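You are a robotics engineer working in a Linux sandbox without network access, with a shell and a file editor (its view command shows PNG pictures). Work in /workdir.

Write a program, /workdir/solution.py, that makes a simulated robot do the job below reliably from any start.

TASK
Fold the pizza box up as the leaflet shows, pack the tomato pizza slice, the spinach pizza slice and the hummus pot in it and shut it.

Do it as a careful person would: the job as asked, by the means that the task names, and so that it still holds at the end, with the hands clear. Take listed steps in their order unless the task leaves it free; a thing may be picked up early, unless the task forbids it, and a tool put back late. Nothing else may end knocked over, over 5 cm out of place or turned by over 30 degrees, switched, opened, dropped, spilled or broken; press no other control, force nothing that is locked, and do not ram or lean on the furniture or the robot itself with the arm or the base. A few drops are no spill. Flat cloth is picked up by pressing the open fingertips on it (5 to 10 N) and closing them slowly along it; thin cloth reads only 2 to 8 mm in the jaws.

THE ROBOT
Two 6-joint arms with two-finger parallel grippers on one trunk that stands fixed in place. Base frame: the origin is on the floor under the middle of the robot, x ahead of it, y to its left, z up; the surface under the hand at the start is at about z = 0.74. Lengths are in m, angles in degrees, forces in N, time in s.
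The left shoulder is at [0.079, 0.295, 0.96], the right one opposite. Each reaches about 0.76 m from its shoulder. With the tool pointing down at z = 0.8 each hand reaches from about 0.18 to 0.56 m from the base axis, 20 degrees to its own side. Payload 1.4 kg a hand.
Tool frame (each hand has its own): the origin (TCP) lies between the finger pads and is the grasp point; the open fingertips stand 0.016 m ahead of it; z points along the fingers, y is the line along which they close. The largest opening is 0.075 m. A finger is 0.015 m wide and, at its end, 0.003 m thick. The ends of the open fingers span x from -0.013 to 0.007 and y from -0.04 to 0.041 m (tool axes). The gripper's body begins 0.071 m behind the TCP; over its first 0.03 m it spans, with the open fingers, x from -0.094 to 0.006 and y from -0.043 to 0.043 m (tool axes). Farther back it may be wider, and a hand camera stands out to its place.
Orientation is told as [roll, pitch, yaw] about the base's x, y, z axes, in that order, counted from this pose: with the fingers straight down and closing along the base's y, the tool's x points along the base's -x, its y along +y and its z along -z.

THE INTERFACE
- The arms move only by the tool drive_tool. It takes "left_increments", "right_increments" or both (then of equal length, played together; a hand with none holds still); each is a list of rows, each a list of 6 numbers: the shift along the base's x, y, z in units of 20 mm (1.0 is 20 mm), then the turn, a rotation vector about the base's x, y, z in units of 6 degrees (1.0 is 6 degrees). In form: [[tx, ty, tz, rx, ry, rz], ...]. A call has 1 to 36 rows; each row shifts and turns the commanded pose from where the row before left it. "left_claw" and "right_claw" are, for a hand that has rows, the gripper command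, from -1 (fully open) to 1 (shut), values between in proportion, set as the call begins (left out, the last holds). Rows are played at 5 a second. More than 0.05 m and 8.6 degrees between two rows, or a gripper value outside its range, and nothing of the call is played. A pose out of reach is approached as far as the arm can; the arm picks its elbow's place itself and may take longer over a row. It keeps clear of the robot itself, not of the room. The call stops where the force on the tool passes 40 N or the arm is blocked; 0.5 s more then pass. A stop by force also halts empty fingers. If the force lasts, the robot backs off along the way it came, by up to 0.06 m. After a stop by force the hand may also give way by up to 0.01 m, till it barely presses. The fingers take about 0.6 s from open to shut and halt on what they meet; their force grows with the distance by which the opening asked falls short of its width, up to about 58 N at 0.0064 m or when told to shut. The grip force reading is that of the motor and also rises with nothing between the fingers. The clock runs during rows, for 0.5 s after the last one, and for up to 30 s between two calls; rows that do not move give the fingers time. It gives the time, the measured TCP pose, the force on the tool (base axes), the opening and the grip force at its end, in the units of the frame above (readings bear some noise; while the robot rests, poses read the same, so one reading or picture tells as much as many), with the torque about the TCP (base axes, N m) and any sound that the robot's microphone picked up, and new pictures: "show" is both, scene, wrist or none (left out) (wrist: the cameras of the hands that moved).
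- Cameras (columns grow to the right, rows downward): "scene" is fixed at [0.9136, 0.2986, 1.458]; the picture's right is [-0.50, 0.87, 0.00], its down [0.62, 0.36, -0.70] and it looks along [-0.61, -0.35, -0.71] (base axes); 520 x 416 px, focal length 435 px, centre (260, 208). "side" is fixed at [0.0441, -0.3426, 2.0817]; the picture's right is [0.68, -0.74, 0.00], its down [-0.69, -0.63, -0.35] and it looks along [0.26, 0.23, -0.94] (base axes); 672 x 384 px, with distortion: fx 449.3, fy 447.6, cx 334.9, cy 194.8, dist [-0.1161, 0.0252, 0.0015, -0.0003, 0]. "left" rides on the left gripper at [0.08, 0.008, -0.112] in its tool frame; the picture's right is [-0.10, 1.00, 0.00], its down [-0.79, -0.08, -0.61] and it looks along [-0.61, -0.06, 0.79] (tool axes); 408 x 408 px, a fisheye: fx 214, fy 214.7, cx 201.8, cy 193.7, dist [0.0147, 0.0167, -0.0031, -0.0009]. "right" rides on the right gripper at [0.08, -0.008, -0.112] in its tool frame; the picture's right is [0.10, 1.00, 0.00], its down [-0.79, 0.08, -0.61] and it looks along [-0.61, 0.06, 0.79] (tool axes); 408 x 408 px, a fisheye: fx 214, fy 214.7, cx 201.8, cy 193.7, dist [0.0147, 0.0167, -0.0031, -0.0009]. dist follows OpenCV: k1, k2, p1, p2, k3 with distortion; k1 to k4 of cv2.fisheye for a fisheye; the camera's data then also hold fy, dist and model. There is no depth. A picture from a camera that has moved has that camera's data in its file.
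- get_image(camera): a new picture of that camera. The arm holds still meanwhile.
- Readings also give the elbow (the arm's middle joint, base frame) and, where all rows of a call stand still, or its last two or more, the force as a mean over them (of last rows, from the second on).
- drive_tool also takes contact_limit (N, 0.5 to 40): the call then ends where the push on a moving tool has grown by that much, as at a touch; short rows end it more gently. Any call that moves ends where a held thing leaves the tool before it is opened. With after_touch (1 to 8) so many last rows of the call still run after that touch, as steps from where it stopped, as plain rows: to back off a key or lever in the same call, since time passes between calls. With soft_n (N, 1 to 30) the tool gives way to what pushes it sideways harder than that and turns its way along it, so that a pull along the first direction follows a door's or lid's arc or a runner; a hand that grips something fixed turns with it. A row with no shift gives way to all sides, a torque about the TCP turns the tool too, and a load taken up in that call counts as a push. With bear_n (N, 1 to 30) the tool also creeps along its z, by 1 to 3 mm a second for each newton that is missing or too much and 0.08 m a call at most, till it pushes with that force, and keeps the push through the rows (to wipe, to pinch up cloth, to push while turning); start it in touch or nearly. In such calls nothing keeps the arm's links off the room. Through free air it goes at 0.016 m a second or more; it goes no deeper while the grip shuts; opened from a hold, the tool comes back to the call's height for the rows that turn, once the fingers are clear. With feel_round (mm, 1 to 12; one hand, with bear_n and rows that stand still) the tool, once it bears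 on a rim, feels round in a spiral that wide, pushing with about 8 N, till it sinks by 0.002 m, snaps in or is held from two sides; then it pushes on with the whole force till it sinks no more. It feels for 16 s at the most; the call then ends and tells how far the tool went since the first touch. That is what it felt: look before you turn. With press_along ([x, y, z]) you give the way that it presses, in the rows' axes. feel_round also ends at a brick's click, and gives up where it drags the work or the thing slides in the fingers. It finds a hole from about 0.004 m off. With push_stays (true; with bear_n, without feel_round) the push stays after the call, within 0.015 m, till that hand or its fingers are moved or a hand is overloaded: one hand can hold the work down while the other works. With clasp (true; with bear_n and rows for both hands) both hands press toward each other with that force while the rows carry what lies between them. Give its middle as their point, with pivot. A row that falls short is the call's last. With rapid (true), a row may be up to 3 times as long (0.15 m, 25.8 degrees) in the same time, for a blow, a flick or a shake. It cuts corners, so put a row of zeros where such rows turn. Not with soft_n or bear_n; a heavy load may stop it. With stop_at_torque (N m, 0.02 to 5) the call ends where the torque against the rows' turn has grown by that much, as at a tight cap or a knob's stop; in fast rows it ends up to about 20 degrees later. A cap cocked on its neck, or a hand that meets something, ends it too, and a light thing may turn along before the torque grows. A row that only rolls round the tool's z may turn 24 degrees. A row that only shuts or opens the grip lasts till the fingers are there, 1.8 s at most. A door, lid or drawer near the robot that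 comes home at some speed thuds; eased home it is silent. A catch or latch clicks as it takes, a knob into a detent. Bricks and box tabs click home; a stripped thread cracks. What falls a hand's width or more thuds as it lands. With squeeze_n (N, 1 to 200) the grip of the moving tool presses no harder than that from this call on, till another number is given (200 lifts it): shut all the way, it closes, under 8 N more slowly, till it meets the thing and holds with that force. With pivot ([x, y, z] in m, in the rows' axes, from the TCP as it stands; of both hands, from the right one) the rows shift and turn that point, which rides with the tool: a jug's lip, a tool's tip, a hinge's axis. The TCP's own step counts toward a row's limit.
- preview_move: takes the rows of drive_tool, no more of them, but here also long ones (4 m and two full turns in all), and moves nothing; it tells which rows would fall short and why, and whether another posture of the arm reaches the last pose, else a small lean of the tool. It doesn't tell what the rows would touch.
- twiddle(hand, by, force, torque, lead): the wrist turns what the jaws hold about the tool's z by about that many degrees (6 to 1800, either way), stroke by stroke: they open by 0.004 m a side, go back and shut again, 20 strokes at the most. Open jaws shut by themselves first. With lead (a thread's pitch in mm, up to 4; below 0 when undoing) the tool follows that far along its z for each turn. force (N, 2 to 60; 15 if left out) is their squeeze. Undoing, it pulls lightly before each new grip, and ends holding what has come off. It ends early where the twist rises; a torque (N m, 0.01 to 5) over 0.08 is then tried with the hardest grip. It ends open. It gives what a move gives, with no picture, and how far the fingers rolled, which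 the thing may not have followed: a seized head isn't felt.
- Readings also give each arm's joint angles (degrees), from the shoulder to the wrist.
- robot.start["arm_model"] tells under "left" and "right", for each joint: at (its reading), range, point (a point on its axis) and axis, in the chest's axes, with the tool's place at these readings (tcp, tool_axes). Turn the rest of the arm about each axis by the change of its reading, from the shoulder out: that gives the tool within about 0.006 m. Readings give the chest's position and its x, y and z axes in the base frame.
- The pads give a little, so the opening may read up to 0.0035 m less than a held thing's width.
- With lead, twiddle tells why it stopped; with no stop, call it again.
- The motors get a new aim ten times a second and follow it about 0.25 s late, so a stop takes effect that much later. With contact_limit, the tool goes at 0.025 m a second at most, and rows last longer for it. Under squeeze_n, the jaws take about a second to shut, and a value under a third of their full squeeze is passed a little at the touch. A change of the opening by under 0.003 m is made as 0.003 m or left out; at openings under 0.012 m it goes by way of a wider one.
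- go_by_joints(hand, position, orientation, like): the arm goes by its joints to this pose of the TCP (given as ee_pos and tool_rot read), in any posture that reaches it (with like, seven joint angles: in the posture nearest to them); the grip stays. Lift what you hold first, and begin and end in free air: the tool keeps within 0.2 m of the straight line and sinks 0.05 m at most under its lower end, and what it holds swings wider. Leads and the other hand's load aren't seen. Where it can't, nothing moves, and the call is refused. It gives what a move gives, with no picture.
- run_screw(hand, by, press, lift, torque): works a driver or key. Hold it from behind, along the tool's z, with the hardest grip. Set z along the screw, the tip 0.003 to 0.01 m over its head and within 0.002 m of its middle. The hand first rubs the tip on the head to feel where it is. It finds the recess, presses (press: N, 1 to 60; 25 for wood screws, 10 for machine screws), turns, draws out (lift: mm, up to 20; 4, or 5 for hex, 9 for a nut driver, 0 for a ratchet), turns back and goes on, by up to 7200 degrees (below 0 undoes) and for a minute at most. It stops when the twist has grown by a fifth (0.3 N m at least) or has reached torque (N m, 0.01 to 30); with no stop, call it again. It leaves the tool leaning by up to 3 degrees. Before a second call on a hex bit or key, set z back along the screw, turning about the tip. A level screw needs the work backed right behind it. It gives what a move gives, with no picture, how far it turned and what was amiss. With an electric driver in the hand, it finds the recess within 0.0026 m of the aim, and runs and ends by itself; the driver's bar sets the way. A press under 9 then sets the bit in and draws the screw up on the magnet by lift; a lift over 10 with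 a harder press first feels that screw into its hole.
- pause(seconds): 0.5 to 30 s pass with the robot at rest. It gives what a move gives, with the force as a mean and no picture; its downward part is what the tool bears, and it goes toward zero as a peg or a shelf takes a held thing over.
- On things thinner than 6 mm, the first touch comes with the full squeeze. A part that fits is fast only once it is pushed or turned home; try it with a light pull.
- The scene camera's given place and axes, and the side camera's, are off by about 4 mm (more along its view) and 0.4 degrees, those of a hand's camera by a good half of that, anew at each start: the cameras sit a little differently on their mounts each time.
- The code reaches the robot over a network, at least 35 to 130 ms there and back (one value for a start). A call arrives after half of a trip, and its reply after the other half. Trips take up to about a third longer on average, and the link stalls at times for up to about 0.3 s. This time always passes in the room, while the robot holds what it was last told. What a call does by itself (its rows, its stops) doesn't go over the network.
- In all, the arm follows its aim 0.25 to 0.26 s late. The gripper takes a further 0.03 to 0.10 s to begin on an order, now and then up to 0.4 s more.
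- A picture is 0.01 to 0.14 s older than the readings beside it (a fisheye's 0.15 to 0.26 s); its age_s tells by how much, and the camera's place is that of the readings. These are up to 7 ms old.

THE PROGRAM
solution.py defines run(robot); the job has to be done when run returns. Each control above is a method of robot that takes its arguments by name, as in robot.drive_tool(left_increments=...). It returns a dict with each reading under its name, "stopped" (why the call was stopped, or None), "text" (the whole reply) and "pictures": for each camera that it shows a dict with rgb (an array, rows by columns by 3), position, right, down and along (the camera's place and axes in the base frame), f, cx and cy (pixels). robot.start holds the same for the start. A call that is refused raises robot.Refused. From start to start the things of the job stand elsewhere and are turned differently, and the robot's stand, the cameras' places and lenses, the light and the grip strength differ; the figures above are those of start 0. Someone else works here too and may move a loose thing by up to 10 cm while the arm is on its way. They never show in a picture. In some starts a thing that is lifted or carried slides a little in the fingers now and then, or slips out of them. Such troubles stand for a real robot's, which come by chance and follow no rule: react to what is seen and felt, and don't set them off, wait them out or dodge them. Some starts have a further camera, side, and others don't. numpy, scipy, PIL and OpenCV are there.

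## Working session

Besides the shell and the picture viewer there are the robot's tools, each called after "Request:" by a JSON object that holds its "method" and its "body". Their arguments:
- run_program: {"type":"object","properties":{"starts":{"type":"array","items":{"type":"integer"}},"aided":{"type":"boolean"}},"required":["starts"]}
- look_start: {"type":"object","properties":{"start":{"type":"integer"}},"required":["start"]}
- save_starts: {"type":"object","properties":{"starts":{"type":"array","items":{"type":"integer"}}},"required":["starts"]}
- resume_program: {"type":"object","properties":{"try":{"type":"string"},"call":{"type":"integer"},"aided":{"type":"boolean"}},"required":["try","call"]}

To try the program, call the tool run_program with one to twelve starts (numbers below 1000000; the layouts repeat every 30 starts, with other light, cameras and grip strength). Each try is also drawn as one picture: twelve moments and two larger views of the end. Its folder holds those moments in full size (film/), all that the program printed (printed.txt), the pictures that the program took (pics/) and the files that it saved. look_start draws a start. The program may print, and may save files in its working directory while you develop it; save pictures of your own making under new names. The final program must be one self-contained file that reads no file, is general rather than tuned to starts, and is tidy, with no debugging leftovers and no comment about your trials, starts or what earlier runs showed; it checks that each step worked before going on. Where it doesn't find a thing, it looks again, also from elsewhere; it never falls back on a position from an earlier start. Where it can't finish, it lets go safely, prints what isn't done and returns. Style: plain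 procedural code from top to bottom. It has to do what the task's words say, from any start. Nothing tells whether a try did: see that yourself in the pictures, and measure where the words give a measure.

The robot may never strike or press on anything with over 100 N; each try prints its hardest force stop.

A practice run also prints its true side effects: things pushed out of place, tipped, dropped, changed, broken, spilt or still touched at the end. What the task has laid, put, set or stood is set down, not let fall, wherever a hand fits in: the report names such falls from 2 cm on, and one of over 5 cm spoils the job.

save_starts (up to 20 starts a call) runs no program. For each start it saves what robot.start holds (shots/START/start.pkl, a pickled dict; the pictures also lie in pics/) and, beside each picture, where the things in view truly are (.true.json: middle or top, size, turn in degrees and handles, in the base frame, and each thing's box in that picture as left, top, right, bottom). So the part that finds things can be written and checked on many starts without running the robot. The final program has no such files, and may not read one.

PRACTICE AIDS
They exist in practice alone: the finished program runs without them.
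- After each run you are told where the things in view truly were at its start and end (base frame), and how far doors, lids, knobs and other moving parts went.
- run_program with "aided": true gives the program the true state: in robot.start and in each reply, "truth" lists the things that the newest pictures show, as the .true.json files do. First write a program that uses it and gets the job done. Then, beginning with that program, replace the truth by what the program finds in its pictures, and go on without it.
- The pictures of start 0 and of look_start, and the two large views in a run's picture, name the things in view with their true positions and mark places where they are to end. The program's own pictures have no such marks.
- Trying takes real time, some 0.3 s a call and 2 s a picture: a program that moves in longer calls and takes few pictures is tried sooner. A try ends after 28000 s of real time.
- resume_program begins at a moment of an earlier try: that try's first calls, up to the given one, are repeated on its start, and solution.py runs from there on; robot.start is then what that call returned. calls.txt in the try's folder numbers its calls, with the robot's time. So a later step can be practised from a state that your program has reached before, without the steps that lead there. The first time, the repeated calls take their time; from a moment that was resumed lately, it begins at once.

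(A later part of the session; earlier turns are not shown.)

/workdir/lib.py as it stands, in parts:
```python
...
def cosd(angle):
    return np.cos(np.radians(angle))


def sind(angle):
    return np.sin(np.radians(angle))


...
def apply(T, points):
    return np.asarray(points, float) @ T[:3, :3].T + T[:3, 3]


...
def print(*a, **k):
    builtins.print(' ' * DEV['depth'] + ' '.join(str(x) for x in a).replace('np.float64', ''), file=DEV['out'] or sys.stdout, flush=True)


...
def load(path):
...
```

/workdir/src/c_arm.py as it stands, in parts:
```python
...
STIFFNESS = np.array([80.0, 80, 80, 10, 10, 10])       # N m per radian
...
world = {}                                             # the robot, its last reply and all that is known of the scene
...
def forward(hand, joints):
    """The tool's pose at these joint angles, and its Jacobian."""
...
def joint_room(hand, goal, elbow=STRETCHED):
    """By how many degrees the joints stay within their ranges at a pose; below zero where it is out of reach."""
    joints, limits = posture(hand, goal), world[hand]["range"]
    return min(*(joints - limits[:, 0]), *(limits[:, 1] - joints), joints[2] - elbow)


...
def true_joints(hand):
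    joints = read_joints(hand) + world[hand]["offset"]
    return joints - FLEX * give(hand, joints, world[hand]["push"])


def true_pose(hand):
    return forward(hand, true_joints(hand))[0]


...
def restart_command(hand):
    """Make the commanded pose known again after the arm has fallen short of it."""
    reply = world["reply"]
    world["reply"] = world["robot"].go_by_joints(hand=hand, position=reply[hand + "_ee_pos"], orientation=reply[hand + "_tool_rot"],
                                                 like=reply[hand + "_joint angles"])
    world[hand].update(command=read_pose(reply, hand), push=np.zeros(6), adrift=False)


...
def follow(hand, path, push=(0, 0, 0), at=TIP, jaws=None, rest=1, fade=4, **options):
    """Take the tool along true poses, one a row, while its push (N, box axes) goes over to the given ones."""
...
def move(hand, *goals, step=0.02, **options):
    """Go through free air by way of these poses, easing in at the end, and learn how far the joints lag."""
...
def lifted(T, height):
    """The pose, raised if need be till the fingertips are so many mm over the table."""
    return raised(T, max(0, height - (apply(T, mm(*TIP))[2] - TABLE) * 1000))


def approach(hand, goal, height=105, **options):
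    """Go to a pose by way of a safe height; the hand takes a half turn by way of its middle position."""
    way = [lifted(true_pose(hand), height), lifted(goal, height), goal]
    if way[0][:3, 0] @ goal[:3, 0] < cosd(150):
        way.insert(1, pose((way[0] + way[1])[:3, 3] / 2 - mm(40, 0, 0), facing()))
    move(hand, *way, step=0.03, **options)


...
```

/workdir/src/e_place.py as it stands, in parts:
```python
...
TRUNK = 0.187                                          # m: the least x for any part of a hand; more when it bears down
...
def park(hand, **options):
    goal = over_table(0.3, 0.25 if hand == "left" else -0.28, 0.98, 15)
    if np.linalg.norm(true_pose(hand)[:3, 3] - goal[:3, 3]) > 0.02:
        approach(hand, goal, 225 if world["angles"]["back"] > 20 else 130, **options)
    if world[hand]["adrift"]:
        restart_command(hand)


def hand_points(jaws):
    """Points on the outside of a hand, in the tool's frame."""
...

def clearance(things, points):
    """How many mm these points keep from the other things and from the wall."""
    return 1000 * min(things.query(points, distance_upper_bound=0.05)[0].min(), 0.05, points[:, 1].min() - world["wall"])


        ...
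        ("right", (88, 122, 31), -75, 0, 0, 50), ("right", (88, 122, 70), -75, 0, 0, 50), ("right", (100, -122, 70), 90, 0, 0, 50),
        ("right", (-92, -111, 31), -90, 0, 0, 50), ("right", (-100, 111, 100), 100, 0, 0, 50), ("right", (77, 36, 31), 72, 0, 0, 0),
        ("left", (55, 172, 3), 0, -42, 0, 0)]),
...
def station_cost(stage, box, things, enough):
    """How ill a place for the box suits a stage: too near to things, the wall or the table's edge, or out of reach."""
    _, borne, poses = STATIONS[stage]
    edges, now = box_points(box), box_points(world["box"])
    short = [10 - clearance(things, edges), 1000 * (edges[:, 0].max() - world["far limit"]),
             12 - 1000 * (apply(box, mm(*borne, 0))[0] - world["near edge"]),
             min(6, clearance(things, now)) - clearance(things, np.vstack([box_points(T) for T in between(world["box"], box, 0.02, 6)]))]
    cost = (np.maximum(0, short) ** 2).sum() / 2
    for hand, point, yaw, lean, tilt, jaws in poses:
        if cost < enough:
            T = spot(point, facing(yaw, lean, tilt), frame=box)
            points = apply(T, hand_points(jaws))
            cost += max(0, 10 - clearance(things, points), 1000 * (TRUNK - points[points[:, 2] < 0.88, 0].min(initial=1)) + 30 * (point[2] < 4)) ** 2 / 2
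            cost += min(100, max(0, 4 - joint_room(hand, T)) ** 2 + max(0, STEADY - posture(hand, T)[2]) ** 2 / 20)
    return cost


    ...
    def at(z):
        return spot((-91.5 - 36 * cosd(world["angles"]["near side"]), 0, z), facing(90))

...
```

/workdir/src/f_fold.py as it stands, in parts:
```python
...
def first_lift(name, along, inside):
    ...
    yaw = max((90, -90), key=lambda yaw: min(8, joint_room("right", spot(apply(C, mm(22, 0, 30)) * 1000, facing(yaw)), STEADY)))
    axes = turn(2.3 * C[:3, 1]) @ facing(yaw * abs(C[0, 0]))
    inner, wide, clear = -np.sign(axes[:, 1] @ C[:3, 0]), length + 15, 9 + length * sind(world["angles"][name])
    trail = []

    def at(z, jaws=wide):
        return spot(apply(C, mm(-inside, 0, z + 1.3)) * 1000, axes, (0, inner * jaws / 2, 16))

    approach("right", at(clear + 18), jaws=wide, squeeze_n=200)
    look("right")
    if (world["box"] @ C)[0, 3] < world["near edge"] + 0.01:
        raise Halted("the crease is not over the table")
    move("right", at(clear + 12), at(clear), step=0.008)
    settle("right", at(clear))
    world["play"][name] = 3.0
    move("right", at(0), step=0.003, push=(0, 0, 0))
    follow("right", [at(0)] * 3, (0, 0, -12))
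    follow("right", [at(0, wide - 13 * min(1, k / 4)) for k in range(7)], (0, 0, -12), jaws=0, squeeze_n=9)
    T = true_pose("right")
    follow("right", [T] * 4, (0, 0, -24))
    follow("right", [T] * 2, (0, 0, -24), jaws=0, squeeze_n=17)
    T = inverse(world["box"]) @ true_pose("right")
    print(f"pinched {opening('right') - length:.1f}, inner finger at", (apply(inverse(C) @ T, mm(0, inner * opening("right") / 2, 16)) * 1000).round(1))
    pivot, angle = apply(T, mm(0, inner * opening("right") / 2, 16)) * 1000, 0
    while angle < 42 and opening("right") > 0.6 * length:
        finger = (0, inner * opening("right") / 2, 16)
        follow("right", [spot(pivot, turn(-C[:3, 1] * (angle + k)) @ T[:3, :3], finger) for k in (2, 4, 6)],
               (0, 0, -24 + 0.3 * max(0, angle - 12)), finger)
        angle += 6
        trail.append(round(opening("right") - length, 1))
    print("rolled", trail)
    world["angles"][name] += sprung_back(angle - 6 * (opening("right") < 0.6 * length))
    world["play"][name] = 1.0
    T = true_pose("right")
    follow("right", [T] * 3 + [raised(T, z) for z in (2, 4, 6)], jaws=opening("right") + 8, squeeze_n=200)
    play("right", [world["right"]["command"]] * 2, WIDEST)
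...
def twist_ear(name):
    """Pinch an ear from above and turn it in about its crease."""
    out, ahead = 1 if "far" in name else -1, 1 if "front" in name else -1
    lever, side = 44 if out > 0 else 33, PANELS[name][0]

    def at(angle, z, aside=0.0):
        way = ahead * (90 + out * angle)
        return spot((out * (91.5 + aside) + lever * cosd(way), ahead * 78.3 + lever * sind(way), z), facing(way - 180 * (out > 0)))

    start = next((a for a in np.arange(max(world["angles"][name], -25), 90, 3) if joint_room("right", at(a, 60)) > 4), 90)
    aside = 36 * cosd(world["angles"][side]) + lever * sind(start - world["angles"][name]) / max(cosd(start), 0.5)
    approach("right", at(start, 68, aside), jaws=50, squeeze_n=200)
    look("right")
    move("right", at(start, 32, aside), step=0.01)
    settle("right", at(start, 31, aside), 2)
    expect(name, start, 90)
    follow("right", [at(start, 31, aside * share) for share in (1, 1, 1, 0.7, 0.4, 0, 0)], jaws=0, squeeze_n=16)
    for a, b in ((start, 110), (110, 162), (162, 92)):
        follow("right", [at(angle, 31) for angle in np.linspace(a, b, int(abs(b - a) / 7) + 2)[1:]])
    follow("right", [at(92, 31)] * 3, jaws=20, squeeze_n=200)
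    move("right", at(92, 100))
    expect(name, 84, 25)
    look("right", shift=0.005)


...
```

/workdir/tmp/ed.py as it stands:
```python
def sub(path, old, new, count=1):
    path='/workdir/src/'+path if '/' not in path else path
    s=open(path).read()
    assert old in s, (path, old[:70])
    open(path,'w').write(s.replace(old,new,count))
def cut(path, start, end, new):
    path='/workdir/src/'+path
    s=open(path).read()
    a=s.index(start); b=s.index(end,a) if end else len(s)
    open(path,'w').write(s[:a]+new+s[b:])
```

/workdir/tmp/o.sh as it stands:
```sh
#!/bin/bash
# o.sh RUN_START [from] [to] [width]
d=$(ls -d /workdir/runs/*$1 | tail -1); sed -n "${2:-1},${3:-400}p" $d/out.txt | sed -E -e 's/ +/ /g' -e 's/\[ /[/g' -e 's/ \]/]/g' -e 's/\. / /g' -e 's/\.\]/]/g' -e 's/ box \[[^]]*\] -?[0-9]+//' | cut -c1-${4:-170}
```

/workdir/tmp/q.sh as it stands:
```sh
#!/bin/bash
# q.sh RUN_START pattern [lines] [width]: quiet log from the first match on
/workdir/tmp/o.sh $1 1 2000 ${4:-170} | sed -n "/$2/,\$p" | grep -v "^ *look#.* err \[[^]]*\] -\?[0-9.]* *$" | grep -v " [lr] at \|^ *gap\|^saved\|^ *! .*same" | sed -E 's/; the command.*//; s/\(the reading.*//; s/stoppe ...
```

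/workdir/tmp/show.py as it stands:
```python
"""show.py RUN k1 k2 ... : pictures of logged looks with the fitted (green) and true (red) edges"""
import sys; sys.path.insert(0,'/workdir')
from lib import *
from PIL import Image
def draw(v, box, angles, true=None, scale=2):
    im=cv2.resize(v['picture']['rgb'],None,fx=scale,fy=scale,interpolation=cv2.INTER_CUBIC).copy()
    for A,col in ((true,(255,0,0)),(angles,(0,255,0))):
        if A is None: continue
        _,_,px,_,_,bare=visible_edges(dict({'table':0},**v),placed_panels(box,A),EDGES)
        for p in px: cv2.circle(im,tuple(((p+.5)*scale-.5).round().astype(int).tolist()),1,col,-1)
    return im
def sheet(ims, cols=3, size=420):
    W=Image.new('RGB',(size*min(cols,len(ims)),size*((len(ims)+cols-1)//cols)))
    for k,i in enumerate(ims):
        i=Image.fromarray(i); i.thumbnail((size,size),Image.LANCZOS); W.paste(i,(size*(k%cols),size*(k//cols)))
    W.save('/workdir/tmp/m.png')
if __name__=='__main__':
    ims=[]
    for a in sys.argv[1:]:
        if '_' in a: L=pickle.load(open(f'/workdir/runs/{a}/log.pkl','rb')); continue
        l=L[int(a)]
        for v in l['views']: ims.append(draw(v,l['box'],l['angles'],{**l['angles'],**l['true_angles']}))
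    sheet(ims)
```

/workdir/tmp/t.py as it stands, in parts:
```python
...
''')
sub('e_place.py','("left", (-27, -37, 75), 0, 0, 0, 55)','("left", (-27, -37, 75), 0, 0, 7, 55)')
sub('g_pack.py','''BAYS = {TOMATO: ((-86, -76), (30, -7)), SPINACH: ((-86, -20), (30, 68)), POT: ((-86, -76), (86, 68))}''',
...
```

View /workdir/tmp/m.png

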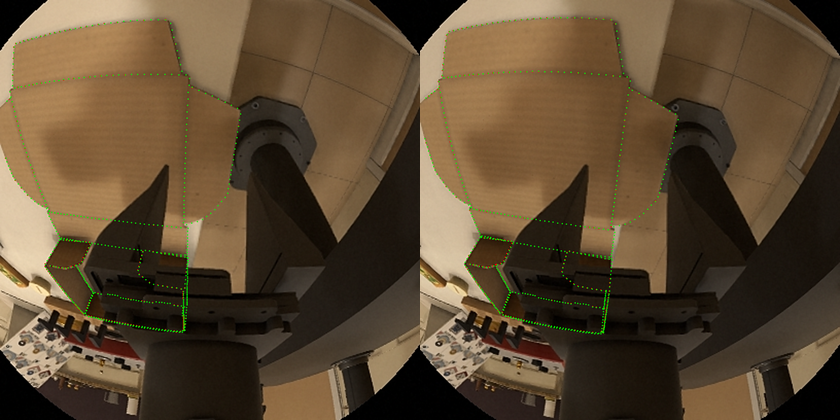

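```bash
cd /workdir; python3 - <<'EOF'
import pickle,glob,numpy as np
np.set_printoptions(suppress=True,precision=1,linewidth=200)
for p in sorted(glob.glob('runs/112_start*/0*.pkl')+glob.glob('runs/112_start*/1*.pkl')):
    s=pickle.load(open(p,'rb'))['world']
    for h in ('left','right'):
        g=(s[h]['command'][:3,3]-s['reply'][h+'_ee_pos'])*1000
        if s[h]['adrift']: print(p[5:],h,g)
EOF
grep -c NOTE.*reach runs/112_start*/out.txt | tr '\n' ' '; tmp/q.sh 112_start7 "clear_hands" 40 | cut -c1-170
```

```text
112_start13/04_fold_ears.pkl right [ 1.4 -0.1  5.8]
112_start13/05_fold_front.pkl right [ 8.1  0.7 11. ]
112_start19/08_fold_front.pkl left [1.1 0.1 8.2]
112_start25/04_fold_ears.pkl right [-5.   0.4 -1.3]
112_start25/05_fold_front.pkl right [2.8 4.1 5.6]
112_start25/06_raise_lid_parts.pkl right [ 2.7 -0.   0.6]
112_start25/07_raise_lid_parts.pkl right [ -0.7   2.5 -10.6]
112_start26/04_fold_ears.pkl right [-1.8 -2.4  4.8]
112_start26/05_fold_front.pkl right [ 0.9  2.9 14. ]
112_start26/06_raise_lid_parts.pkl right [ 0.2 -0.5 10.5]
112_start26/07_stand_back.pkl right [-4.7  1.1  5.2]
112_start29/04_fold_ears.pkl right [ 5.2  3.2 15. ]
112_start29/05_fold_front.pkl right [ 9.9  4.8 16.4]
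112_start7/04_fold_ears.pkl right [-4.6  0.3 -7. ]
112_start7/05_fold_front.pkl right [1.6 1.9 0.1]
112_start7/06_raise_lid_parts.pkl right [0.7 4.9 2.5]
112_start7/07_raise_lid_parts.pkl right [-0.8  2.9  0.4]
112_start7/08_raise_lid_parts.pkl right [ -3.3   6.  -14.4]
112_start7/09_raise_lid_parts.pkl right [ -3.4   6.5 -15.2]
runs/112_start13/out.txt:3 runs/112_start18/out.txt:0 runs/112_start19/out.txt:5 runs/112_start20/out.txt:0 runs/112_start23/out.txt:0 runs/112_start24/out.txt:0 runs/112_start25/out.txt:32 runs/112_start26/out.txt:1 runs/112_start27/out.txt:0 runs/112_start29/out.txt:13 runs/112_start6/out.txt:0 runs/112_start7/out.txt:39 > clear_hands 
look#28 left,right,scene,side 0.88err [5 -0] -0.1 {top: -2, inner: 10} 
> fold_ears 
 > press_down left 55 172 16
 > twist_ear near front ear
 NOTE right hand out of reach, approached as far as the arm can: row 19 (row 19: the arm would meet the robot's body; short by 0.005 m and 0.0 degrees)
 look#30 right 0.79err [4 0] 0.0 {top: -4, inner: 6} 
 NOTE right hand out of reach, approached as far as the arm can: row 2 (row 2: the arm would meet the robot's body; short by 0.008 m and 0.0 degrees)
 NOTE right hand out of reach, approached as far as the arm can: row 1 (row 1: the arm would meet the robot's body; short by 0.009 m and 0.0 degrees)
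 NOTE right hand out of reach, approached as far as the arm can: row 1 (row 1: the arm would meet the robot's body; short by 0.012 m and 0.0 degrees)
 NOTE right hand out of reach, approached as far as the arm can: row 1 (row 1: the arm would meet the robot's body; short by 0.016 m and 0.0 degrees)
 NOTE right hand out of reach, approached as far as the arm can: row 2 (row 2: the arm would meet the robot's body; short by 0.007 m and 0.0 degrees)
 NOTE right hand out of reach, approached as far as the arm can: row 1 (row 1: the arm would meet the robot's body; short by 0.021 m and 2.0 degrees)
 NOTE right hand out of reach, approached as far as the arm can: row 2 (row 2: the arm would meet the robot's body; short by 0.014 m and 1.0 degrees)
 NOTE right hand out of reach, approached as far as the arm can: row 1 (row 1: the arm would meet the robot's body; short by 0.012 m and 1.0 degrees)
 NOTE right hand out of reach, approached as far as the arm can: row 1 (row 1: the arm would meet the robot's body; short by 0.01 m and 1.0 degrees)
 NOTE right hand out of reach, approached as far as the arm can: row 2 (row 2: the arm would meet the robot's body; short by 0.008 m and 1.0 degrees)
 NOTE right hand out of reach, approached as far as the arm can: row 1 (row 1: the arm would meet the robot's body; short by 0.004 m and 0.0 degrees)
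 NOTE right hand out of reach, approached as far as the arm can: row 2 (row 2: the arm would meet the robot's body; short by 0.013 m and 1.0 degrees)
 NOTE right hand out of reach, approached as far as the arm can: row 1 (row 1: the arm would meet the robot's body; short by 0.01 m and 1.0 degrees)
 NOTE right hand out of reach, approached as far as the arm can: row 1 (row 1: the arm would meet the robot's body; short by 0.008 m and 1.0 degrees)
 NOTE right hand out of reach, approached as far as the arm can: row 1 (row 1: the arm would meet the robot's body; short by 0.009 m and 1.0 degrees)
 NOTE right hand out of reach, approached as far as the arm can: row 2 (row 2: the arm would meet the robot's body; short by 0.007 m and 1.0 degrees)
 NOTE right hand out of reach, approached as far as the arm can: row 1 (row 1: the arm would meet the robot's body; short by 0.003 m and 0.0 degrees)
 NOTE right hand out of reach, approached as far as the arm can: row 2 (row 2: the arm would meet the robot's body; short by 0.018 m and 1.0 degrees)
 NOTE right hand out of reach, approached as far as the arm can: row 1 (row 1: the arm would meet the robot's body; short by 0.013 m and 1.0 degrees)
 NOTE right hand out of reach, approached as far as the arm can: row 1 (row 1: the arm would meet the robot's body; short by 0.01 m and 1.0 degrees)
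 NOTE right hand out of reach, approached as far as the arm can: row 2 (row 2: the arm would meet the robot's body; short by 0.006 m and 1.0 degrees)
 NOTE right hand out of reach, approached as far as the arm can: row 1 (row 1: the arm would meet the robot's body; short by 0.01 m and 1.0 degrees)
 NOTE right hand out of reach, approached as far as the arm can: row 2 (row 2: the arm would meet the robot's body; short by 0.012 m and 1.0 degrees)
 NOTE right hand out of reach, approached as far as the arm can: row 1 (row 1: the arm would meet the robot's body; short by 0.009 m and 1.0 degrees)
 NOTE right hand out of reach, approached as far as the arm can: row 1 (row 1: the arm would meet the robot's body; short by 0.006 m and 1.0 degrees)
 NOTE right hand out of reach, approached as far as the arm can: row 2 (row 2: the arm would meet the robot's body; short by 0.006 m and 1.0 degrees)
 NOTE right hand out of reach, approached as far as the arm can: row 2 (row 2: the arm would meet the robot's body; short by 0.01 m and 1.0 degrees)
 NOTE right hand out of reach, approached as far as the arm can: row 1 (row 1: the arm would meet the robot's body; short by 0.007 m and 1.0 degrees)
 NOTE right hand out of reach, approached as far as the arm can: row 2 (row 2: the arm would meet the robot's body; short by 0.009 m and 1.0 degrees)
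 NOTE right hand out of reach, approached as far as the arm can: row 1 (row 1: the arm would meet the robot's body; short by 0.005 m and 1.0 degrees)
 NOTE right hand out of reach, approached as far as the arm can: row 2 (row 2: the arm would meet the robot's body; short by 0.027 m and 2.0 degrees)
 NOTE right hand out of reach, approached as far as the arm can: row 1 (row 1: the arm would meet the robot's body; short by 0.015 m and 1.0 degrees)
 look#31 right 0.85err [4 -0] 0.6 {nfe: 84} 
```

```bash
cd /workdir; python3 - <<'EOF'
import sys; sys.path.insert(0,'/workdir/tmp')
from ed import *
sub('c_arm.py','''    way = [lifted(true_pose(hand), height), lifted(goal, height), goal]
''','''    way = [lifted(true_pose(hand), height), lifted(goal, height), goal]
    if world[hand]["adrift"]:
        move(hand, way[0])
        restart_command(hand)
''')
sub('e_place.py','''    if world[hand]["adrift"]:
        restart_command(hand)
''','')
sub('e_place.py','''def clearance(things, points):''','''def trunk_gap(points):
    return 1000 * (points[points[:, 2] < 0.88, 0].min(initial=1) - TRUNK)


def clearance(things, points):''')
sub('e_place.py','''1000 * (TRUNK - points[points[:, 2] < 0.88, 0].min(initial=1)) + 30 * (point[2] < 4))''','''30 * (point[2] < 4) - trunk_gap(points))''')
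sub('e_place.py','''("right", (-100, 111, 100), 100, 0, 0, 50)''','''("right", (-100, 111, 31), 90, 0, 0, 50)''')
sub('f_fold.py','''    start = next((a for a in np.arange(max(world["angles"][name], -25), 90, 3) if joint_room("right", at(a, 60)) > 4), 90)
    aside = 36 * cosd(world["angles"][side]) + lever * sind(start - world["angles"][name]) / max(cosd(start), 0.5)
''','''    for start in np.arange(max(world["angles"][name], -25), 91, 3):
        aside = 36 * cosd(world["angles"][side]) + lever * sind(start - world["angles"][name]) / max(cosd(start), 0.5)
        if joint_room("right", at(start, 60)) > 4 and (start > 12 or trunk_gap(apply(at(start, 31, aside), hand_points(50))) > 0):
            break
''')
sub('f_fold.py','''    approach("right", at(clear + 18), jaws=wide, squeeze_n=200)''','''    def down(press):
        """The push is leant a little, to where the arm yields less."""
        J = forward("right", true_joints("right"))[1][:3]
        return press * (28 * J @ (J[2] / STIFFNESS) * [1, 1, 0] @ world["box"][:3, :3] - [0, 0, 1])

    approach("right", at(clear + 18), jaws=wide, squeeze_n=200)''')
sub('f_fold.py','''follow("right", [T] * 4, (0, 0, -24))''','''follow("right", [T] * 4, down(24))''')
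sub('f_fold.py','''follow("right", [T] * 2, (0, 0, -24), jaws=0''','''follow("right", [T] * 2, down(24), jaws=0''')
sub('f_fold.py','''for k in (2, 4, 6)],
               (0, 0, -24 + 0.3 * max(0, angle - 12)), finger)''','''for k in (2, 4, 6)],
               down(24 - 0.3 * max(0, angle - 12)), finger)''')
EOF
tmp/q.sh 112_start19 "raise_far_side" 90 150
```

```text
> raise_far_side 
 station sides 0.410 -0.223 8 cost 0, here 2
 > carry_box 
 > first_lift far side 0 5
 pinched 1.7, inner finger at [-2.5 -0.6 0.5]
 rolled [(1.4), (1.1), (0.6), (-49.1)]
 > first_lift far side 0
 look#12 right 0.78err [-1 4] -0.2 {fs: 5} OFF {fs: 1/5}
 pinched 4.9, inner finger at [-6.5 -1.4 0.4]
 STOPPED (right hand): the arm was blocked (hand on something outside); the comman
 rolled [(4.6), (4.1), (-0.8), (-3.5), (-3.5), (-15.3), (-15.6)]
 > first_lift inner 0 5
 look#13 right 0.70err [2 5] 0.1 {fs: 25} OFF {fs: 19/25}
 pinched -1.7, inner finger at [5.3 8.2 0.9]
 rolled [(-2.0), (-2.2), (-2.2), (-2.5), (-2.8), (-2.8), (-3.1)]
 > press_down left -45 50 25
 look#14 left 0.75err [-1 6] 0.7 {inner: 14} 
 > sweep far side -35 155
 swept to 153 lever 31 extra 1.6
 look#16 right 0.66err [5 6] 3.0 {ffe: -6, fbe: -6, fs: 85} OFF {fs: 96/85}
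> fold_ears 
 > press_down left 55 172 16
 > twist_ear far back ear
 look#18 right 0.72err [4 4] 1.5 {inner: 6, top: -4, front: -2} OFF {bend: 13/2}
 look#19 right 0.80err [-1 3] 0.5 {fbe: 74, fs: 80} OFF {bend: 13/0}
 > twist_ear near back ear
 look#20 right 0.75err [-1 2] 0.5 OFF {bend: 13/0}
 look#21 right 0.80err [1 6] 0.1 {nbe: 84} OFF {bend: 10/1}
 > twist_ear near front ear
 look#22 right 0.63err [-1 7] 0.8 OFF {bend: 10/1}
 look#23 right 0.81err [1 1] 0.1 {nfe: 84} OFF {bend: 10/2}
 > twist_ear far front ear
 look#24 right 0.74err [1 2] 0.0 OFF {bend: 9/2}
 look#25 right 0.77err [-0 3] 0.3 {ffe: 77, fs: 84} OFF {bend: 8/3}
> fold_ears 
 > press_down left 55 172 16
 look#26 left 0.80err [-1 5] 1.4 {inner: 11, top: -1} 
 > twist_ear far back ear
 look#27 right 0.80err [-2 4] 0.1 {inner: 6, top: -4} 
 look#28 right 0.81err [-3 4] 0.5 {fbe: 84} OFF {bend: 6/1}
> fold_front 
 station front 0.360 -0.160 -12 cost 56, here 411
 > carry_box 
 look#29 right 0.82err [-2 3] 0.6 {inner: 11, top: -1} 
 look#30 right,scene,side 0.85err [-2 4] 0.1 {front: 0} 
 station front 0.360 -0.160 -12 cost 52, here 122
 > carry_box 
 station front 0.360 -0.160 -12 cost 50, here 178
 > carry_box 
 station front 0.360 -0.160 -12 cost 51, here 174
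 > carry_box 
 > press_down right -10 -35 22
 > scoop 
 look#38 left 0.76err [-3 3] 1.7 tilt 2 
 look#39 left,right 0.79err [-6 2] 1.8 tilt 2 OFF {front: 80/0, bend: 180/11}
 > roll 
 look#40 left 0.70err [-5 2] 2.2 tilt 2 OFF {front: 79/0, bend: 180/11}
 look#41 left,right 0.78err [-7 2] 2.0 tilt 2 OFF {front: 83/0, bend: 156/11}
> fold_front 
 station front 0.400 -0.123 16 cost 34, here 340
 > carry_box 
 look#42 right 0.78err [-6 4] 1.8 OFF {front: 85/0, bend: 156/11}
 look#43 right,scene,side 0.85err [-1 2] -0.3 {inner: 15, top: 1} OFF {front: 85/2, bend: 157/16}
 station front 0.400 -0.123 16 cost 34, here 129
 > carry_box 
 look#44 right 0.79err [-1 1] -0.1 OFF {front: 86/2, bend: 158/16}
 look#45 right,scene,side 0.85err [-0 2] -0.1 {front: 2} OFF {front: 85/2, bend: 160/16}
 station front 0.400 -0.123 16 cost 34, here 336
 > carry_box 
 look#46 right 0.78err [1 2] -0.1 OFF {front: 85/2, bend: 162/16}
 look#47 right,scene,side 0.85err [-0 2] 0.3 OFF {front: 85/2, bend: 160/16}
 station front 0.400 -0.123 16 cost 34, here 305
 > carry_box 
 look#48 right 0.78err [-0 2] 0.3 OFF {front: 86/2, bend: 162/16}
 look#49 right,scene,side 0.85err [0 3] -0.3 OFF {front: 85/2, bend: 163/16}
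 > press_down right -10 -35 22
 look#50 right 0.75err [0 3] -0.4 OFF {front: 84/2, bend: 164/16}
 > roll 
 look#51 left 0.74err [1 2] 0.5 {front: 4} OFF {front: 88/4, bend: 164/17}
 look#52 left,right 0.77err [3 4] 0.4 OFF {front: 89/4, bend: -8/17}
> fold_front 
 station front 0.400 -0.123 16 cost 34, here 385
 > carry_box 
 look#53 right 0.80err [1 4] 0.1 OFF {front: 87/3, bend: -11/17}
 look#54 right,scene,side 0.84err [-1 3] -0.3 {front: 2} OFF {front: 90/2, bend: -9/16}
 station front 0.400 -0.123 16 cost 34, here 354
 > carry_box 
 look#55 right 0.79err [-0 2] -0.3 OFF {front: 86/2, bend: -13/16}
 look#56 right,scene,side 0.84err [-0 3] -0.2 OFF {front: 87/2, bend: -14/17}
 station front 0.400 -0.123 16 cost 34, here 471
```

```bash
cd /workdir; cat tmp/stn.py; python3 tmp/show.py 112_start19 2 36 38 39; python3 - <<'EOF'
import pickle,numpy as np
np.set_printoptions(suppress=True,precision=1,linewidth=200)
L=pickle.load(open('runs/112_start19/log.pkl','rb'))
for i in (2,28,29,30,31,32,33,34,35,36,37,38,39,43):
    t=L[i]['things']; print(i,t['pizza box']['centre'],t['pizza box']['yaw'],t['tomato pizza slice']['centre'],t['tomato pizza slice']['yaw'],t['spinach pizza slice']['centre'],t['hummus pot']['centre'])
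EOF
```

```text
"""stn.py : stations chosen on all layouts, with the elbow at each pose"""
import sys; sys.path.insert(0,'/workdir'); sys.path.insert(0,'/workdir/tmp')
from lib import *
import lib, glob, io
def elbow(hand, T):
    arm = world[hand]; way = T[:3, 3] - arm["points"][0]
    q, met = solve(hand, T, np.array([np.degrees(np.arctan2(way[1], way[0])) * np.sign(arm["axes"][0][2]), 45.0, 90, 45, 90, 0]))
    return round(q[2]) if met else -1
paths = {}
for run in ('087','100','104'):
    for p in glob.glob(f'/workdir/runs/{run}_start*/01_survey.pkl'): paths[int(p.split('start')[1].split('/')[0])] = p
stages = sys.argv[1].split(',')
sel = [int(a) for a in sys.argv[2:]] or sorted(paths)
for k in sel:
    world.update(pickle.load(open(paths[k],'rb'))['world'])
    out = f"{k} e{world['near edge']:.2f} w{world['wall']:.2f}"
    for stage in STATIONS:
        if stage == 'shut': break
        if stage == 'sides': world['angles']['near side'] = 90
        if stage == 'ears': world['angles']['far side'] = 90
        if stage == 'front': world['angles'].update({e: 84 for e in EARS})
        if stage == 'near wing': world['angles'].update(LATCHED)
        if stage == 'pack': world['angles'].update(back=40, flap=50, **{w:90 for w in WINGS})
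        B = lib._choose(stage); moved = B is not world['box']; world['box'] = B
        if stage in stages:
            out += f" |{stage[:2]}{'*' * moved} {B[0,3]*1000:.0f} {B[1,3]*1000:.0f} {heading(B):.0f} c{station_cost(stage, B, obstacles(), np.inf):.0f}: " + ' '.join(str(elbow(p[0], spot(p[1], facing(*p[2:5])))) for p in STATIONS[stage][2] if elbow(p[0], spot(p[1], facing(*p[2:5]))) < 999)
    print(out)
2 [0.503, -0.166, 0.741] 180.0 [0.398, 0.042, 0.748] 162.0 [0.504, 0.083, 0.748] [0.64, 0.05, 0.75]
28 [0.406, -0.231, 0.743] -173.0 [0.387, 0.045, 0.748] 152.0 [0.504, 0.083, 0.748] [0.64, 0.05, 0.75]
29 [0.406, -0.23, 0.742] -173.0 [0.387, 0.045, 0.748] 152.0 [0.504, 0.083, 0.748] [0.64, 0.05, 0.75]
30 [0.352, -0.164, 0.742] 168.0 [0.392, 0.074, 0.748] 157.0 [0.504, 0.083, 0.748] [0.64, 0.05, 0.75]
31 [0.352, -0.164, 0.742] 168.0 [0.392, 0.074, 0.748] 157.0 [0.504, 0.083, 0.748] [0.64, 0.05, 0.75]
32 [0.348, -0.163, 0.742] 168.0 [0.392, 0.074, 0.748] 157.0 [0.504, 0.083, 0.748] [0.64, 0.05, 0.75]
33 [0.348, -0.163, 0.742] 168.0 [0.392, 0.074, 0.748] 157.0 [0.504, 0.083, 0.748] [0.64, 0.05, 0.75]
34 [0.349, -0.164, 0.741] 168.0 [0.392, 0.074, 0.748] 157.0 [0.504, 0.083, 0.748] [0.64, 0.05, 0.75]
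35 [0.349, -0.164, 0.741] 168.0 [0.392, 0.074, 0.748] 157.0 [0.504, 0.083, 0.748] [0.64, 0.05, 0.75]
36 [0.348, -0.162, 0.742] 168.0 [0.392, 0.074, 0.748] 157.0 [0.504, 0.083, 0.748] [0.64, 0.05, 0.75]
37 [0.348, -0.162, 0.742] 168.0 [0.392, 0.074, 0.748] 157.0 [0.504, 0.083, 0.748] [0.64, 0.05, 0.75]
38 [0.348, -0.162, 0.742] 168.0 [0.392, 0.074, 0.748] 157.0 [0.504, 0.083, 0.748] [0.64, 0.05, 0.75]
39 [0.348, -0.162, 0.742] 168.0 [0.385, 0.072, 0.748] 165.0 [0.504, 0.083, 0.748] [0.64, 0.05, 0.75]
43 [0.386, -0.143, 0.744] -166.0 [0.383, 0.08, 0.748] 164.0 [0.504, 0.083, 0.748] [0.64, 0.05, 0.75]
```

View /workdir/tmp/m.png

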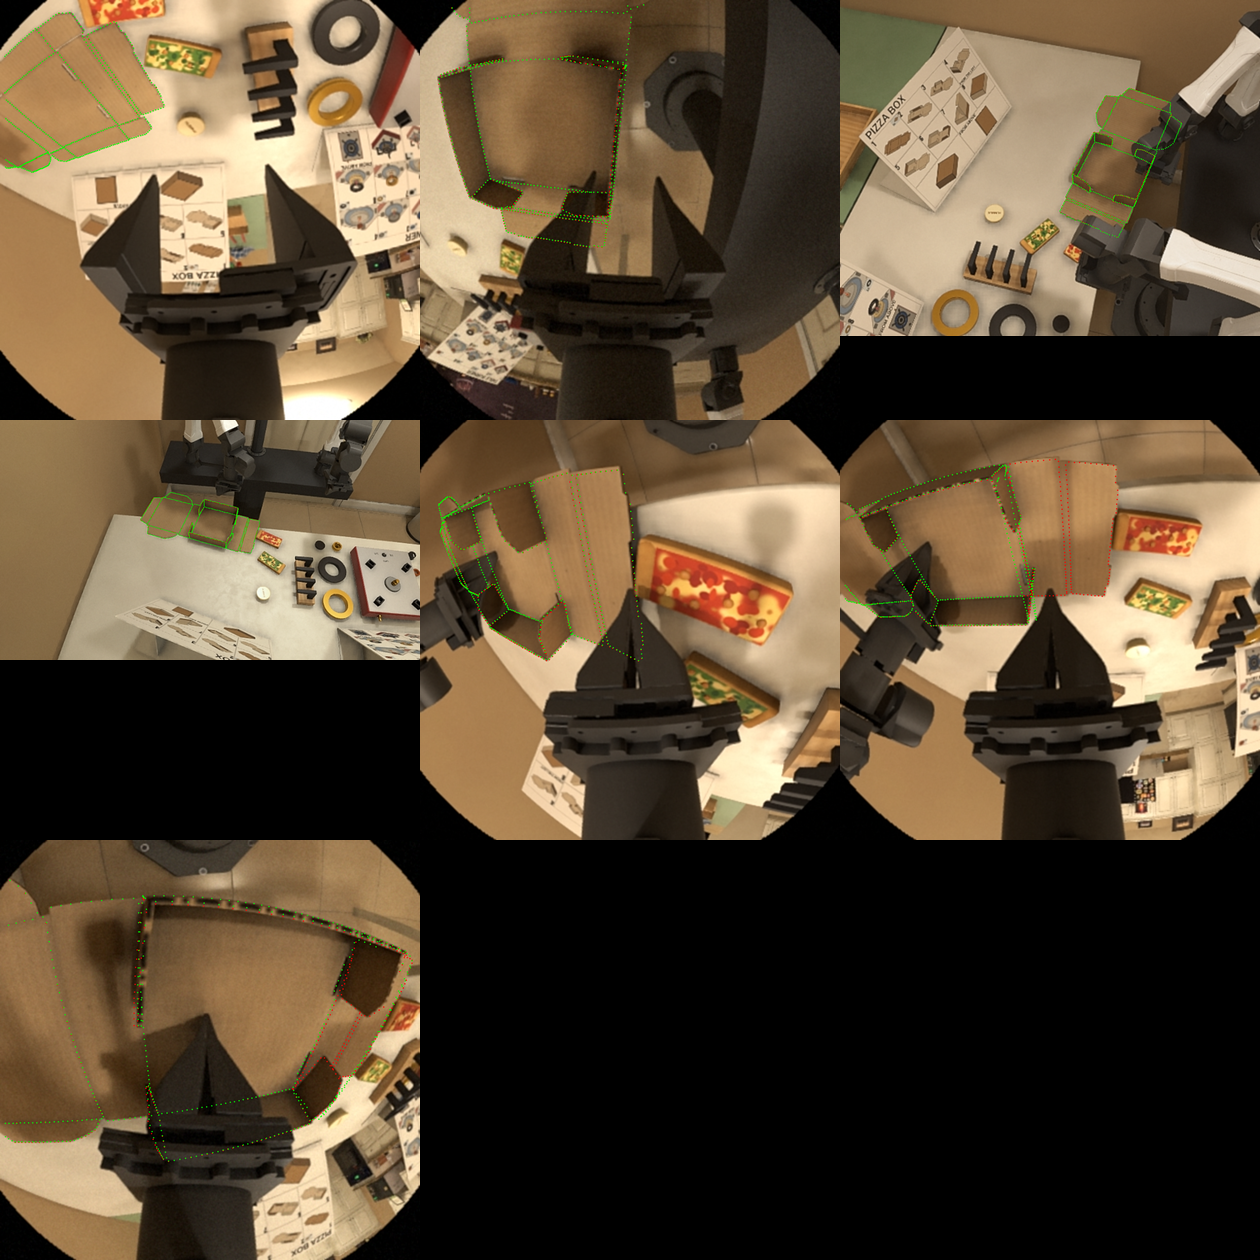

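```bash
cd /workdir; cat src/g_pack.py
```

```text
from f_fold import *


# ---------------------------------------------------------------- packing the food

PAD = (0, 0, 7)                                        # mm: the point between the pads that takes the middle of a piece
HOME = mm(380, 130, 740)                               # where the left hand picks things up most easily
PLACES = {TOMATO: (-27, -37), SPINACH: (-27, 29), POT: (53, -4)}
BAYS = {TOMATO: ((-88, -77), (32, -6)), SPINACH: ((-88, -20), (32, 69)), POT: ((20, -77), (88, 69)), "all": ((-88, -77), (88, 69))}


def width(name):
    return FOOD_SIZE[name][0] * 1000


def foot(name, T, spin=0.0):
    """The frame under the middle of a piece; x runs along a slice."""
    return T @ pose([0, 0, -FOOD_SIZE[name][2]], turn([0, 0, 90 + spin]))


def foot_like(name, frame):
    """The frame under a piece as it was last seen, turned as nearly like this one as its shape allows."""
    spin = heading(frame) - heading(foot(name, world["food"][name]))
    return foot(name, world["food"][name], spin if name == POT else 180 * np.round(spin / 180))


def holding(frame, tilt, z=0.0):
    return spot((0, 0, 10 + z), facing(tilt=tilt), PAD, frame)


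def leeway(hand, T, jaws, things, elbow=BENT):
    """How much room a pose leaves: mm from other things, the table and the trunk, and degrees in the joints, also a little higher."""
    points, body = apply(T, hand_points(jaws)), hand_points(jaws)[:, 2] < -0.04
    room = min(clearance(things, points) - 4, 1000 * (points[body, 2].min() - TABLE) - 8,
               1000 * (points[points[:, 2] < 0.88, 0].min(initial=1) - TRUNK))
    for height in (0, 60):
        room = room if room < 0 else min(room, joint_room(hand, raised(T, height), elbow) - 3)
    return room


def choose_grip(name, T, things):
    """The best way to take a piece that lies so, and to set it into the box: its leeway, frame and tilt."""
    place = world["box"] @ pose(mm(*PLACES[name], 2.6))
    tilts = [tilt for tilt in ((23, 27, 31) if name == POT else range(0, 36, 7))
             if leeway("left", holding(place, tilt), 0, cKDTree([[0, 0, 0]]), STRETCHED) > 0]
    grips = [(leeway("left", holding(foot(name, T, spin), tilt), width(name) + 18, things), foot(name, T, spin), tilt)
             for spin in range(0, 360, 15 if name == POT else 180) for tilt in tilts]
    return max(grips, key=lambda grip: grip[0] if grip[0] < 0 else 20 + min(grip[0], 14) - abs(grip[2] - 10) / 5, default=(-90, T, 0))


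def seek(name):
    """Look for a piece of food from one place after another."""
    world["food"].pop(name, None)
    for x, y, tilt, yaw in LOOKOUTS:
        approach("left", over_table(x, y, 0.98, tilt, yaw), jaws=WIDEST, squeeze_n=200)
        views = [take_view(camera) for camera in ("left", *world["cameras"])]
        if find_food(name, views):
            carve(views[0])
            return
    raise NotDone(f"the {name} was not found")


def see_food(name, hand, reach=0.13):
    """Find a piece anew from where the hand is, and the hand's height with it. Gives whether it lies where it was thought to."""
    before, view = world["food"][name], take_view(hand)
    if not any(find_food(name, [view], before, r) for r in sorted({reach, 0.13})):
        seek(name)
        return False
    rise = rise_of(view, name, world["food"][name])
    print(f"rise {rise:.1f}")
    if abs(rise) > 3:
        correct(hand, raised(true_pose(hand), -rise), true_joints(hand))
        view["pose"] = raised(view["pose"], -rise)
        find_food(name, [view], world["food"][name], 0.032)
    carve(view)
    now = world["food"][name]
    return np.linalg.norm((now - before)[:2, 3]) < 0.02 and (name == POT or abs(now[:3, 0] @ before[:3, 0]) > cosd(15))


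def touch_down(hand, T, press):
    """Lower the tool from close above till it bears lightly. Gives by how many mm it stays above the pose."""
    move(hand, T, step=0.005, push=(0, 0, 0))
    high = (true_pose(hand) - T)[2, 3] * 1000
    for _ in range(4):
        follow(hand, [raised(T, high - z) for z in (1, 2, 2, 2)], (0, 0, -press))
        before, high = high, (true_pose(hand) - T)[2, 3] * 1000
        if before - high < 3:
            break
    print(f"touch {high:.1f} after {_ + 1}")
    return high


def way_in(name, things):
    """The first stretch of the shortest clear way over the table to where a piece can be picked up, or None."""
    T = world["food"][name]
    steps = np.array(list(product(range(-30, 7), range(-12, 25), [0])))
    shifts, start = steps * 0.0125, np.abs(steps).sum(1).argmin()
    places = T[:3, 3] + shifts
    room = things.query(food_rim(name, T)[::2] + shifts[:, None], distance_upper_bound=0.03)[0].min(1) * 1000
    free = (room > min(4, room[start] - 1)) & (places[:, 0] > min(world["near edge"] + 0.05, T[0, 3] - 0.001))
    toll = np.where(free, 4 - 3 * ramp(room, 3, 20), 1e6)
    links = cKDTree(shifts).sparse_distance_matrix(cKDTree(shifts), 0.029).multiply(toll)
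    costs, previous = dijkstra(links, indices=start, return_predecessors=True)
    ends = (costs < 2) & (costs > 0) & (steps % 2 == 0).all(1) & (np.linalg.norm(places - world["left"]["points"][1], axis=1) < 0.68)
    for k in sorted(np.where(ends)[0], key=lambda k: costs[k]):
        if choose_grip(name, pose(shifts[k]) @ T, things)[0] > 5:
            most = 0.08 if name == POT else 0.04
            while np.linalg.norm(shifts[previous[k]]) > 0.8 * most:
                k = previous[k]
            return shifts[k] * min(1, most / np.linalg.norm(shifts[k]))
    return None


def touching(name, along, axes, z=0):
    """The pose with the shut fingertips over a piece, a little way (mm) from its middle."""
    lowest = (7 * (axes[2, 0] < -0.1), -3 * np.clip(3 * axes[2, 1], -1, 1), 16)
    return spot(along + (0, 0, z), axes, lowest, pose(world["food"][name][:3, 3]))


def choose_touch(name, way, things):
    """The hand, the place on a piece and the tool's axes with which to draw it along this way."""
    T, best, chosen = world["food"][name], -np.inf, None
    places = [-5 * unit(way)] if name == POT else [along * T[:3, 1] for along in (0, 18, -18, 36, -36)]
    for hand, along, tilt, swing, spin in product(HANDS, places, range(10, 67, 8), (0, 20, -20), (0, 45, -45, 90, -90)):
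        bearing = np.degrees(np.arctan2(*(T[:2, 3] - world[hand]["points"][0, :2])[::-1]))
        axes = turn([0, 0, bearing + swing]) @ facing(tilt=tilt) @ turn([0, 0, spin])
        ease = -np.linalg.norm(along) / 12 - tilt / 20 - abs(swing) / 20 - abs(spin) / 45 - 3 * (hand == "right")
        rating = ease + 12
        for share in (0, 0.5, 1):
            if rating > best:
                room = leeway(hand, pose(share * way) @ touching(name, along, axes), 0, things, STRETCHED - 6 * share)
                rating = min(rating, ease + room / 2 - 30 * (room < 0))
        if rating > best:
            best, chosen = rating, (hand, along, axes)
    print(f"touch rating {best:.1f} {chosen[:2]} z {chosen[2][:, 2].round(2).tolist()} x {chosen[2][:, 0].round(2).tolist()}")
    return chosen


def draw_in(name):
    """Slide a piece, under the lightly pressing fingertips, toward where it can be picked up."""
    things, (follows, press) = obstacles(name), (0.94, 4) if name == POT else (0.66, 3)
    way = way_in(name, things)
    way = (0.02 * unit((HOME - world["food"][name][:3, 3]) * [1, 1, 0]) if way is None else way) / follows
    hand, along, axes = choose_touch(name, way, things)
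    park(OTHER[hand])
    approach(hand, touching(name, along, axes, 60), 105 if hand == "left" else 200, jaws=0, squeeze_n=200)
    if see_food(name, hand):
        move(hand, touching(name, along, axes, 14))
        settle(hand, touching(name, along, axes, 14), 3)
        if -9 < touch_down(hand, touching(name, along, axes), press) < 12:
            T = true_pose(hand)
            path = between(T, pose(way) @ T, 0.003)
            for k in range(0, len(path), 4):
                if (T - true_pose(hand))[2, 3] < 0.005:
                    follow(hand, path[k:k + 4], 0.5 * press * unit(way) @ world["box"][:3, :3] - [0, 0, press], fade=1, rest=0)
                    print(f"  tip {(true_pose(hand) - T)[:3, 3] * 1000} J3 {read_joints(hand)[2]:.0f}")
                    DEV['peek'] and peek(hand, 'drag')
            world["food"][name] = pose((true_pose(hand) - T)[:3, 3] * [follows, follows, 0]) @ world["food"][name]
        print(f"dragged {way * 1000} tip {apply(true_pose(hand), mm(7, 0, 16)) * 1000} true {DEV['things'].get(name, {}).get('centre')}")
        let_up(hand, 80)
        see_food(name, hand)
    park("right")


def pick(name, frame, tilt):
    """Take a piece by its sides. Gives its pose in the frame under the fingers, or None."""
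    approach("left", holding(frame, tilt, 60), jaws=width(name) + 18, squeeze_n=200)
    for z, reach in ((32, 0.13), (27, 0.024)):
        if not see_food(name, "left", reach):
            return None
        frame = foot_like(name, frame)
        move("left", holding(frame, tilt, z), step=0.01)
        settle("left", holding(frame, tilt, z), 1.5)
    for astray in (0.0035 if name == POT else 0.008, 0.007 if name == POT else 0.014):
        high = touch_down("left", holding(frame, tilt), 1.5)
        if high > 9:
            break
        correct("left", raised(true_pose("left"), -high), true_joints("left"))
        find_food(name, [take_view("left")], world["food"][name], 0.024)
        frame = foot_like(name, frame)
        off = (frame[:3, 3] - apply(true_pose("left"), mm(*PAD))) @ frame[:3, :3]
        peek("left", f"high {high:.1f} off {off[:2] * 1000}")
        if abs(off[0]) < astray and abs(off[1]) < astray + 0.003:
            if shut_on(name):
                return pose([off[0], 0, 0]) @ inverse(frame) @ world["food"][name]
            break
        move("left", raised(true_pose("left"), 9), holding(frame, tilt, 9), step=0.006)
        settle("left", holding(frame, tilt, 9))
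    stay("left", 3, jaws=width(name) + 18, squeeze_n=200)
    move("left", lifted(true_pose("left"), 60))
    if high > 9:
        draw_in(name)
    return None


def holds(name):
    return -12 < opening("left") - width(name) < 3


def shut_on(name):
    for _ in range(3):
        if opening("left") > width(name) + 1:
            stay("left", 6, jaws=0, squeeze_n=5 if name == POT else 3.5)
    peek("left", "shut")
    return holds(name)


def place_for(name):
    """Where in the box a piece goes: its usual place, or a little farther from what is packed already."""
    outline = apply(inverse(foot(name, pose())), food_rim(name, pose()))[:, :2] * 1000
    outline = np.vstack([outline, [(x, side * (width(name) / 2 + 8)) for x in (-8, 8) for side in (-1, 1)]])
    shifts = np.stack(np.meshgrid(*[np.arange(-6.0, 7)] * 2), -1).reshape(-1, 2)
    points = (shifts + PLACES[name])[:, None] + outline
    others = np.vstack([[1, 1, 0]] + [food_rim(other, T) for other, T in world["packed"].items()])[:, :2] * 1000
    room = np.min([cKDTree(others).query(points)[0], 86 - np.abs(points[..., 0]), 73 - np.abs(points[..., 1] + 3)], 0).min(1)
    return shifts[np.argmax(np.minimum(room, 6) - 0.15 * np.linalg.norm(shifts, axis=1))] + PLACES[name]


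def lower(T):
    """Lower the left hand in stages till it, or what it holds, bears. Gives by how many mm it stays above the pose."""
    for z in (22, 7):
        move("left", raised(T, z), step=0.008)
        if (true_pose("left") - T)[2, 3] * 1000 > z + 7:
            return (true_pose("left") - T)[2, 3] * 1000
        settle("left", raised(T, z), 1.2)
    return touch_down("left", T, 1.5)


def set_down(name, T):
    """Lower the held piece and let go, unless it comes to rest too high. Gives by how many mm it did."""
    high = lower(T)
    peek("left", f"set {high:.1f}")
    if high < 11:
        stay("left", 4, jaws=width(name) + 7, squeeze_n=200)
    move("left", raised(true_pose("left"), 65 - high), step=0.012)
    return high


def carry(name, goal):
    """Take the held piece to a pose, no higher than the things on the way require."""
    things, load = obstacles(name), np.vstack([hand_points(60), RING * 0.055 + mm(*TIP), RING * 0.03 + mm(*TIP)])
    for height in (66, 100, 130):
        ends = lifted(true_pose("left"), height), lifted(goal, height)
        if clearance(things, np.vstack([apply(T, load) for T in between(*ends, 0.015, 10)])) > 9:
            break
    move("left", *ends, goal, step=0.015)


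def put(name, tilt, seat):
    """Lay the held piece in the box; if it then lies too far along, take it as before and set it right. Gives whether it lies there."""
    def under():
        return world["box"] @ pose(mm(*place, 2.6) - [seat[0, 3], 0, 0])

    place = place_for(name)
    carry(name, holding(under(), tilt, 62))
    views = look("left")
    frame = true_pose("left") @ inverse(holding(pose(), tilt))
    T, score = search_food(views[:1], name, frame @ seat, 0.024, 0)
    print("in hand", (inverse(frame) @ T)[:2, 3] * 1000, round(score, 2), "was", round(seat[0, 3] * 1000, 1), "to", place)
    if score > 0.45 and abs((inverse(frame) @ T)[1, 3]) < 0.005:
        seat[0, 3] = (inverse(frame) @ T)[0, 3]
    for tries_left in range(4, -1, -1):
        if not holds(name):
            return False
        high = set_down(name, holding(under(), tilt))
        if high >= 11:
            seat[0, 3] += np.sign(place[0]) * (0.007 if high > 28 else -0.005)
            continue
        world["food"][name] = under() @ seat
        review()
        astray = world["packed"].get(name, pose())[:2, 3] * 1000 - place
        if name not in world["packed"] or abs(astray[0]) < 4 + 3 * lies_well(name) or abs(astray[1]) > 8 or not tries_left:
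            return True
        approach("left", holding(under(), tilt, 62), jaws=width(name) + 10, squeeze_n=200)
        look("left")
        world["food"][name] = world["box"] @ world["packed"].pop(name)
        if lower(holding(under(), tilt)) < 7:
            shut_on(name)
        move("left", raised(true_pose("left"), 22), step=0.008)
        seat[0, 3] += astray[0] / 1000
    return False


def fetch(name):
    """Bring a piece within reach, pick it up and lay it in the box; put it back if that fails with the piece in hand."""
    picks = 0
    for _ in range(12):
        rating, frame, tilt = choose_grip(name, world["food"][name], obstacles(name))
        print("grip", round(rating, 1), frame[:2, 3] * 1000, round(heading(frame)), tilt)
        picks = (picks + 1) * (rating > 0 and picks < 3)
        seat = pick(name, frame, tilt) if picks else draw_in(name)
        if seat is not None:
            back = true_pose("left")
            try:
                return put(name, tilt, seat)
            finally:
                if holds(name):
                    carry(name, raised(back, 40))
                    set_down(name, back)
    return False


def review():
    """See how the pieces lie in the box."""
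    approach("left", spot((-10, 0, 110), facing(tilt=12)), jaws=WIDEST, squeeze_n=200)
    views = look("left")
    for name in PLACES:
        T = world["box"] @ world["packed"].pop(name) if name in world["packed"] else world["food"].get(name)
        if T is not None and in_box(T):
            world["food"].pop(name, None)
            if any(find_food(name, views, T, reach) for reach in (0.024, 0.1)) and in_box(world["food"][name]):
                world["packed"][name] = inverse(world["box"]) @ world["food"].pop(name)
                print(name[0], world["packed"][name][:2, 3] * 1000, round(heading(world["packed"][name])))


def lies_well(name):
    """Whether a piece is in the box, and leaves room for the pieces to come and for the lid's wings and flap."""
    if name not in world["packed"]:
        return False
    low, high = BAYS["all" if len(world["packed"]) == len(PLACES) else name]
    rim = food_rim(name, world["packed"][name])[:, :2] * 1000
    return (rim > low).all() and (rim < high).all()


def hindrance(name):
    """Nothing for a piece that can be picked up where it lies; the more, the farther off another is, or if it is hemmed in."""
    if name not in world["food"] or choose_grip(name, world["food"][name], obstacles(name))[0] > 0:
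        return 0.0
    return np.linalg.norm(world["food"][name][:3, 3] - HOME) + (way_in(name, obstacles(name)) is None)


def unpacked():
    return [name for name in PLACES if not lies_well(name)]


def pack_next():
    """Pack the missing piece that is easiest to get at."""
    place_box("pack")
    park("right")
    name = min(unpacked(), key=lambda name: world["attempts"].count(name) // 2 + hindrance(name))
    world["attempts"].append(name)
    if name in world["packed"]:
        world["food"][name] = world["box"] @ world["packed"].pop(name)
    if name not in world["food"]:
        seek(name)
    if not fetch(name):
        seek(name)
        review()
    return not unpacked()
```

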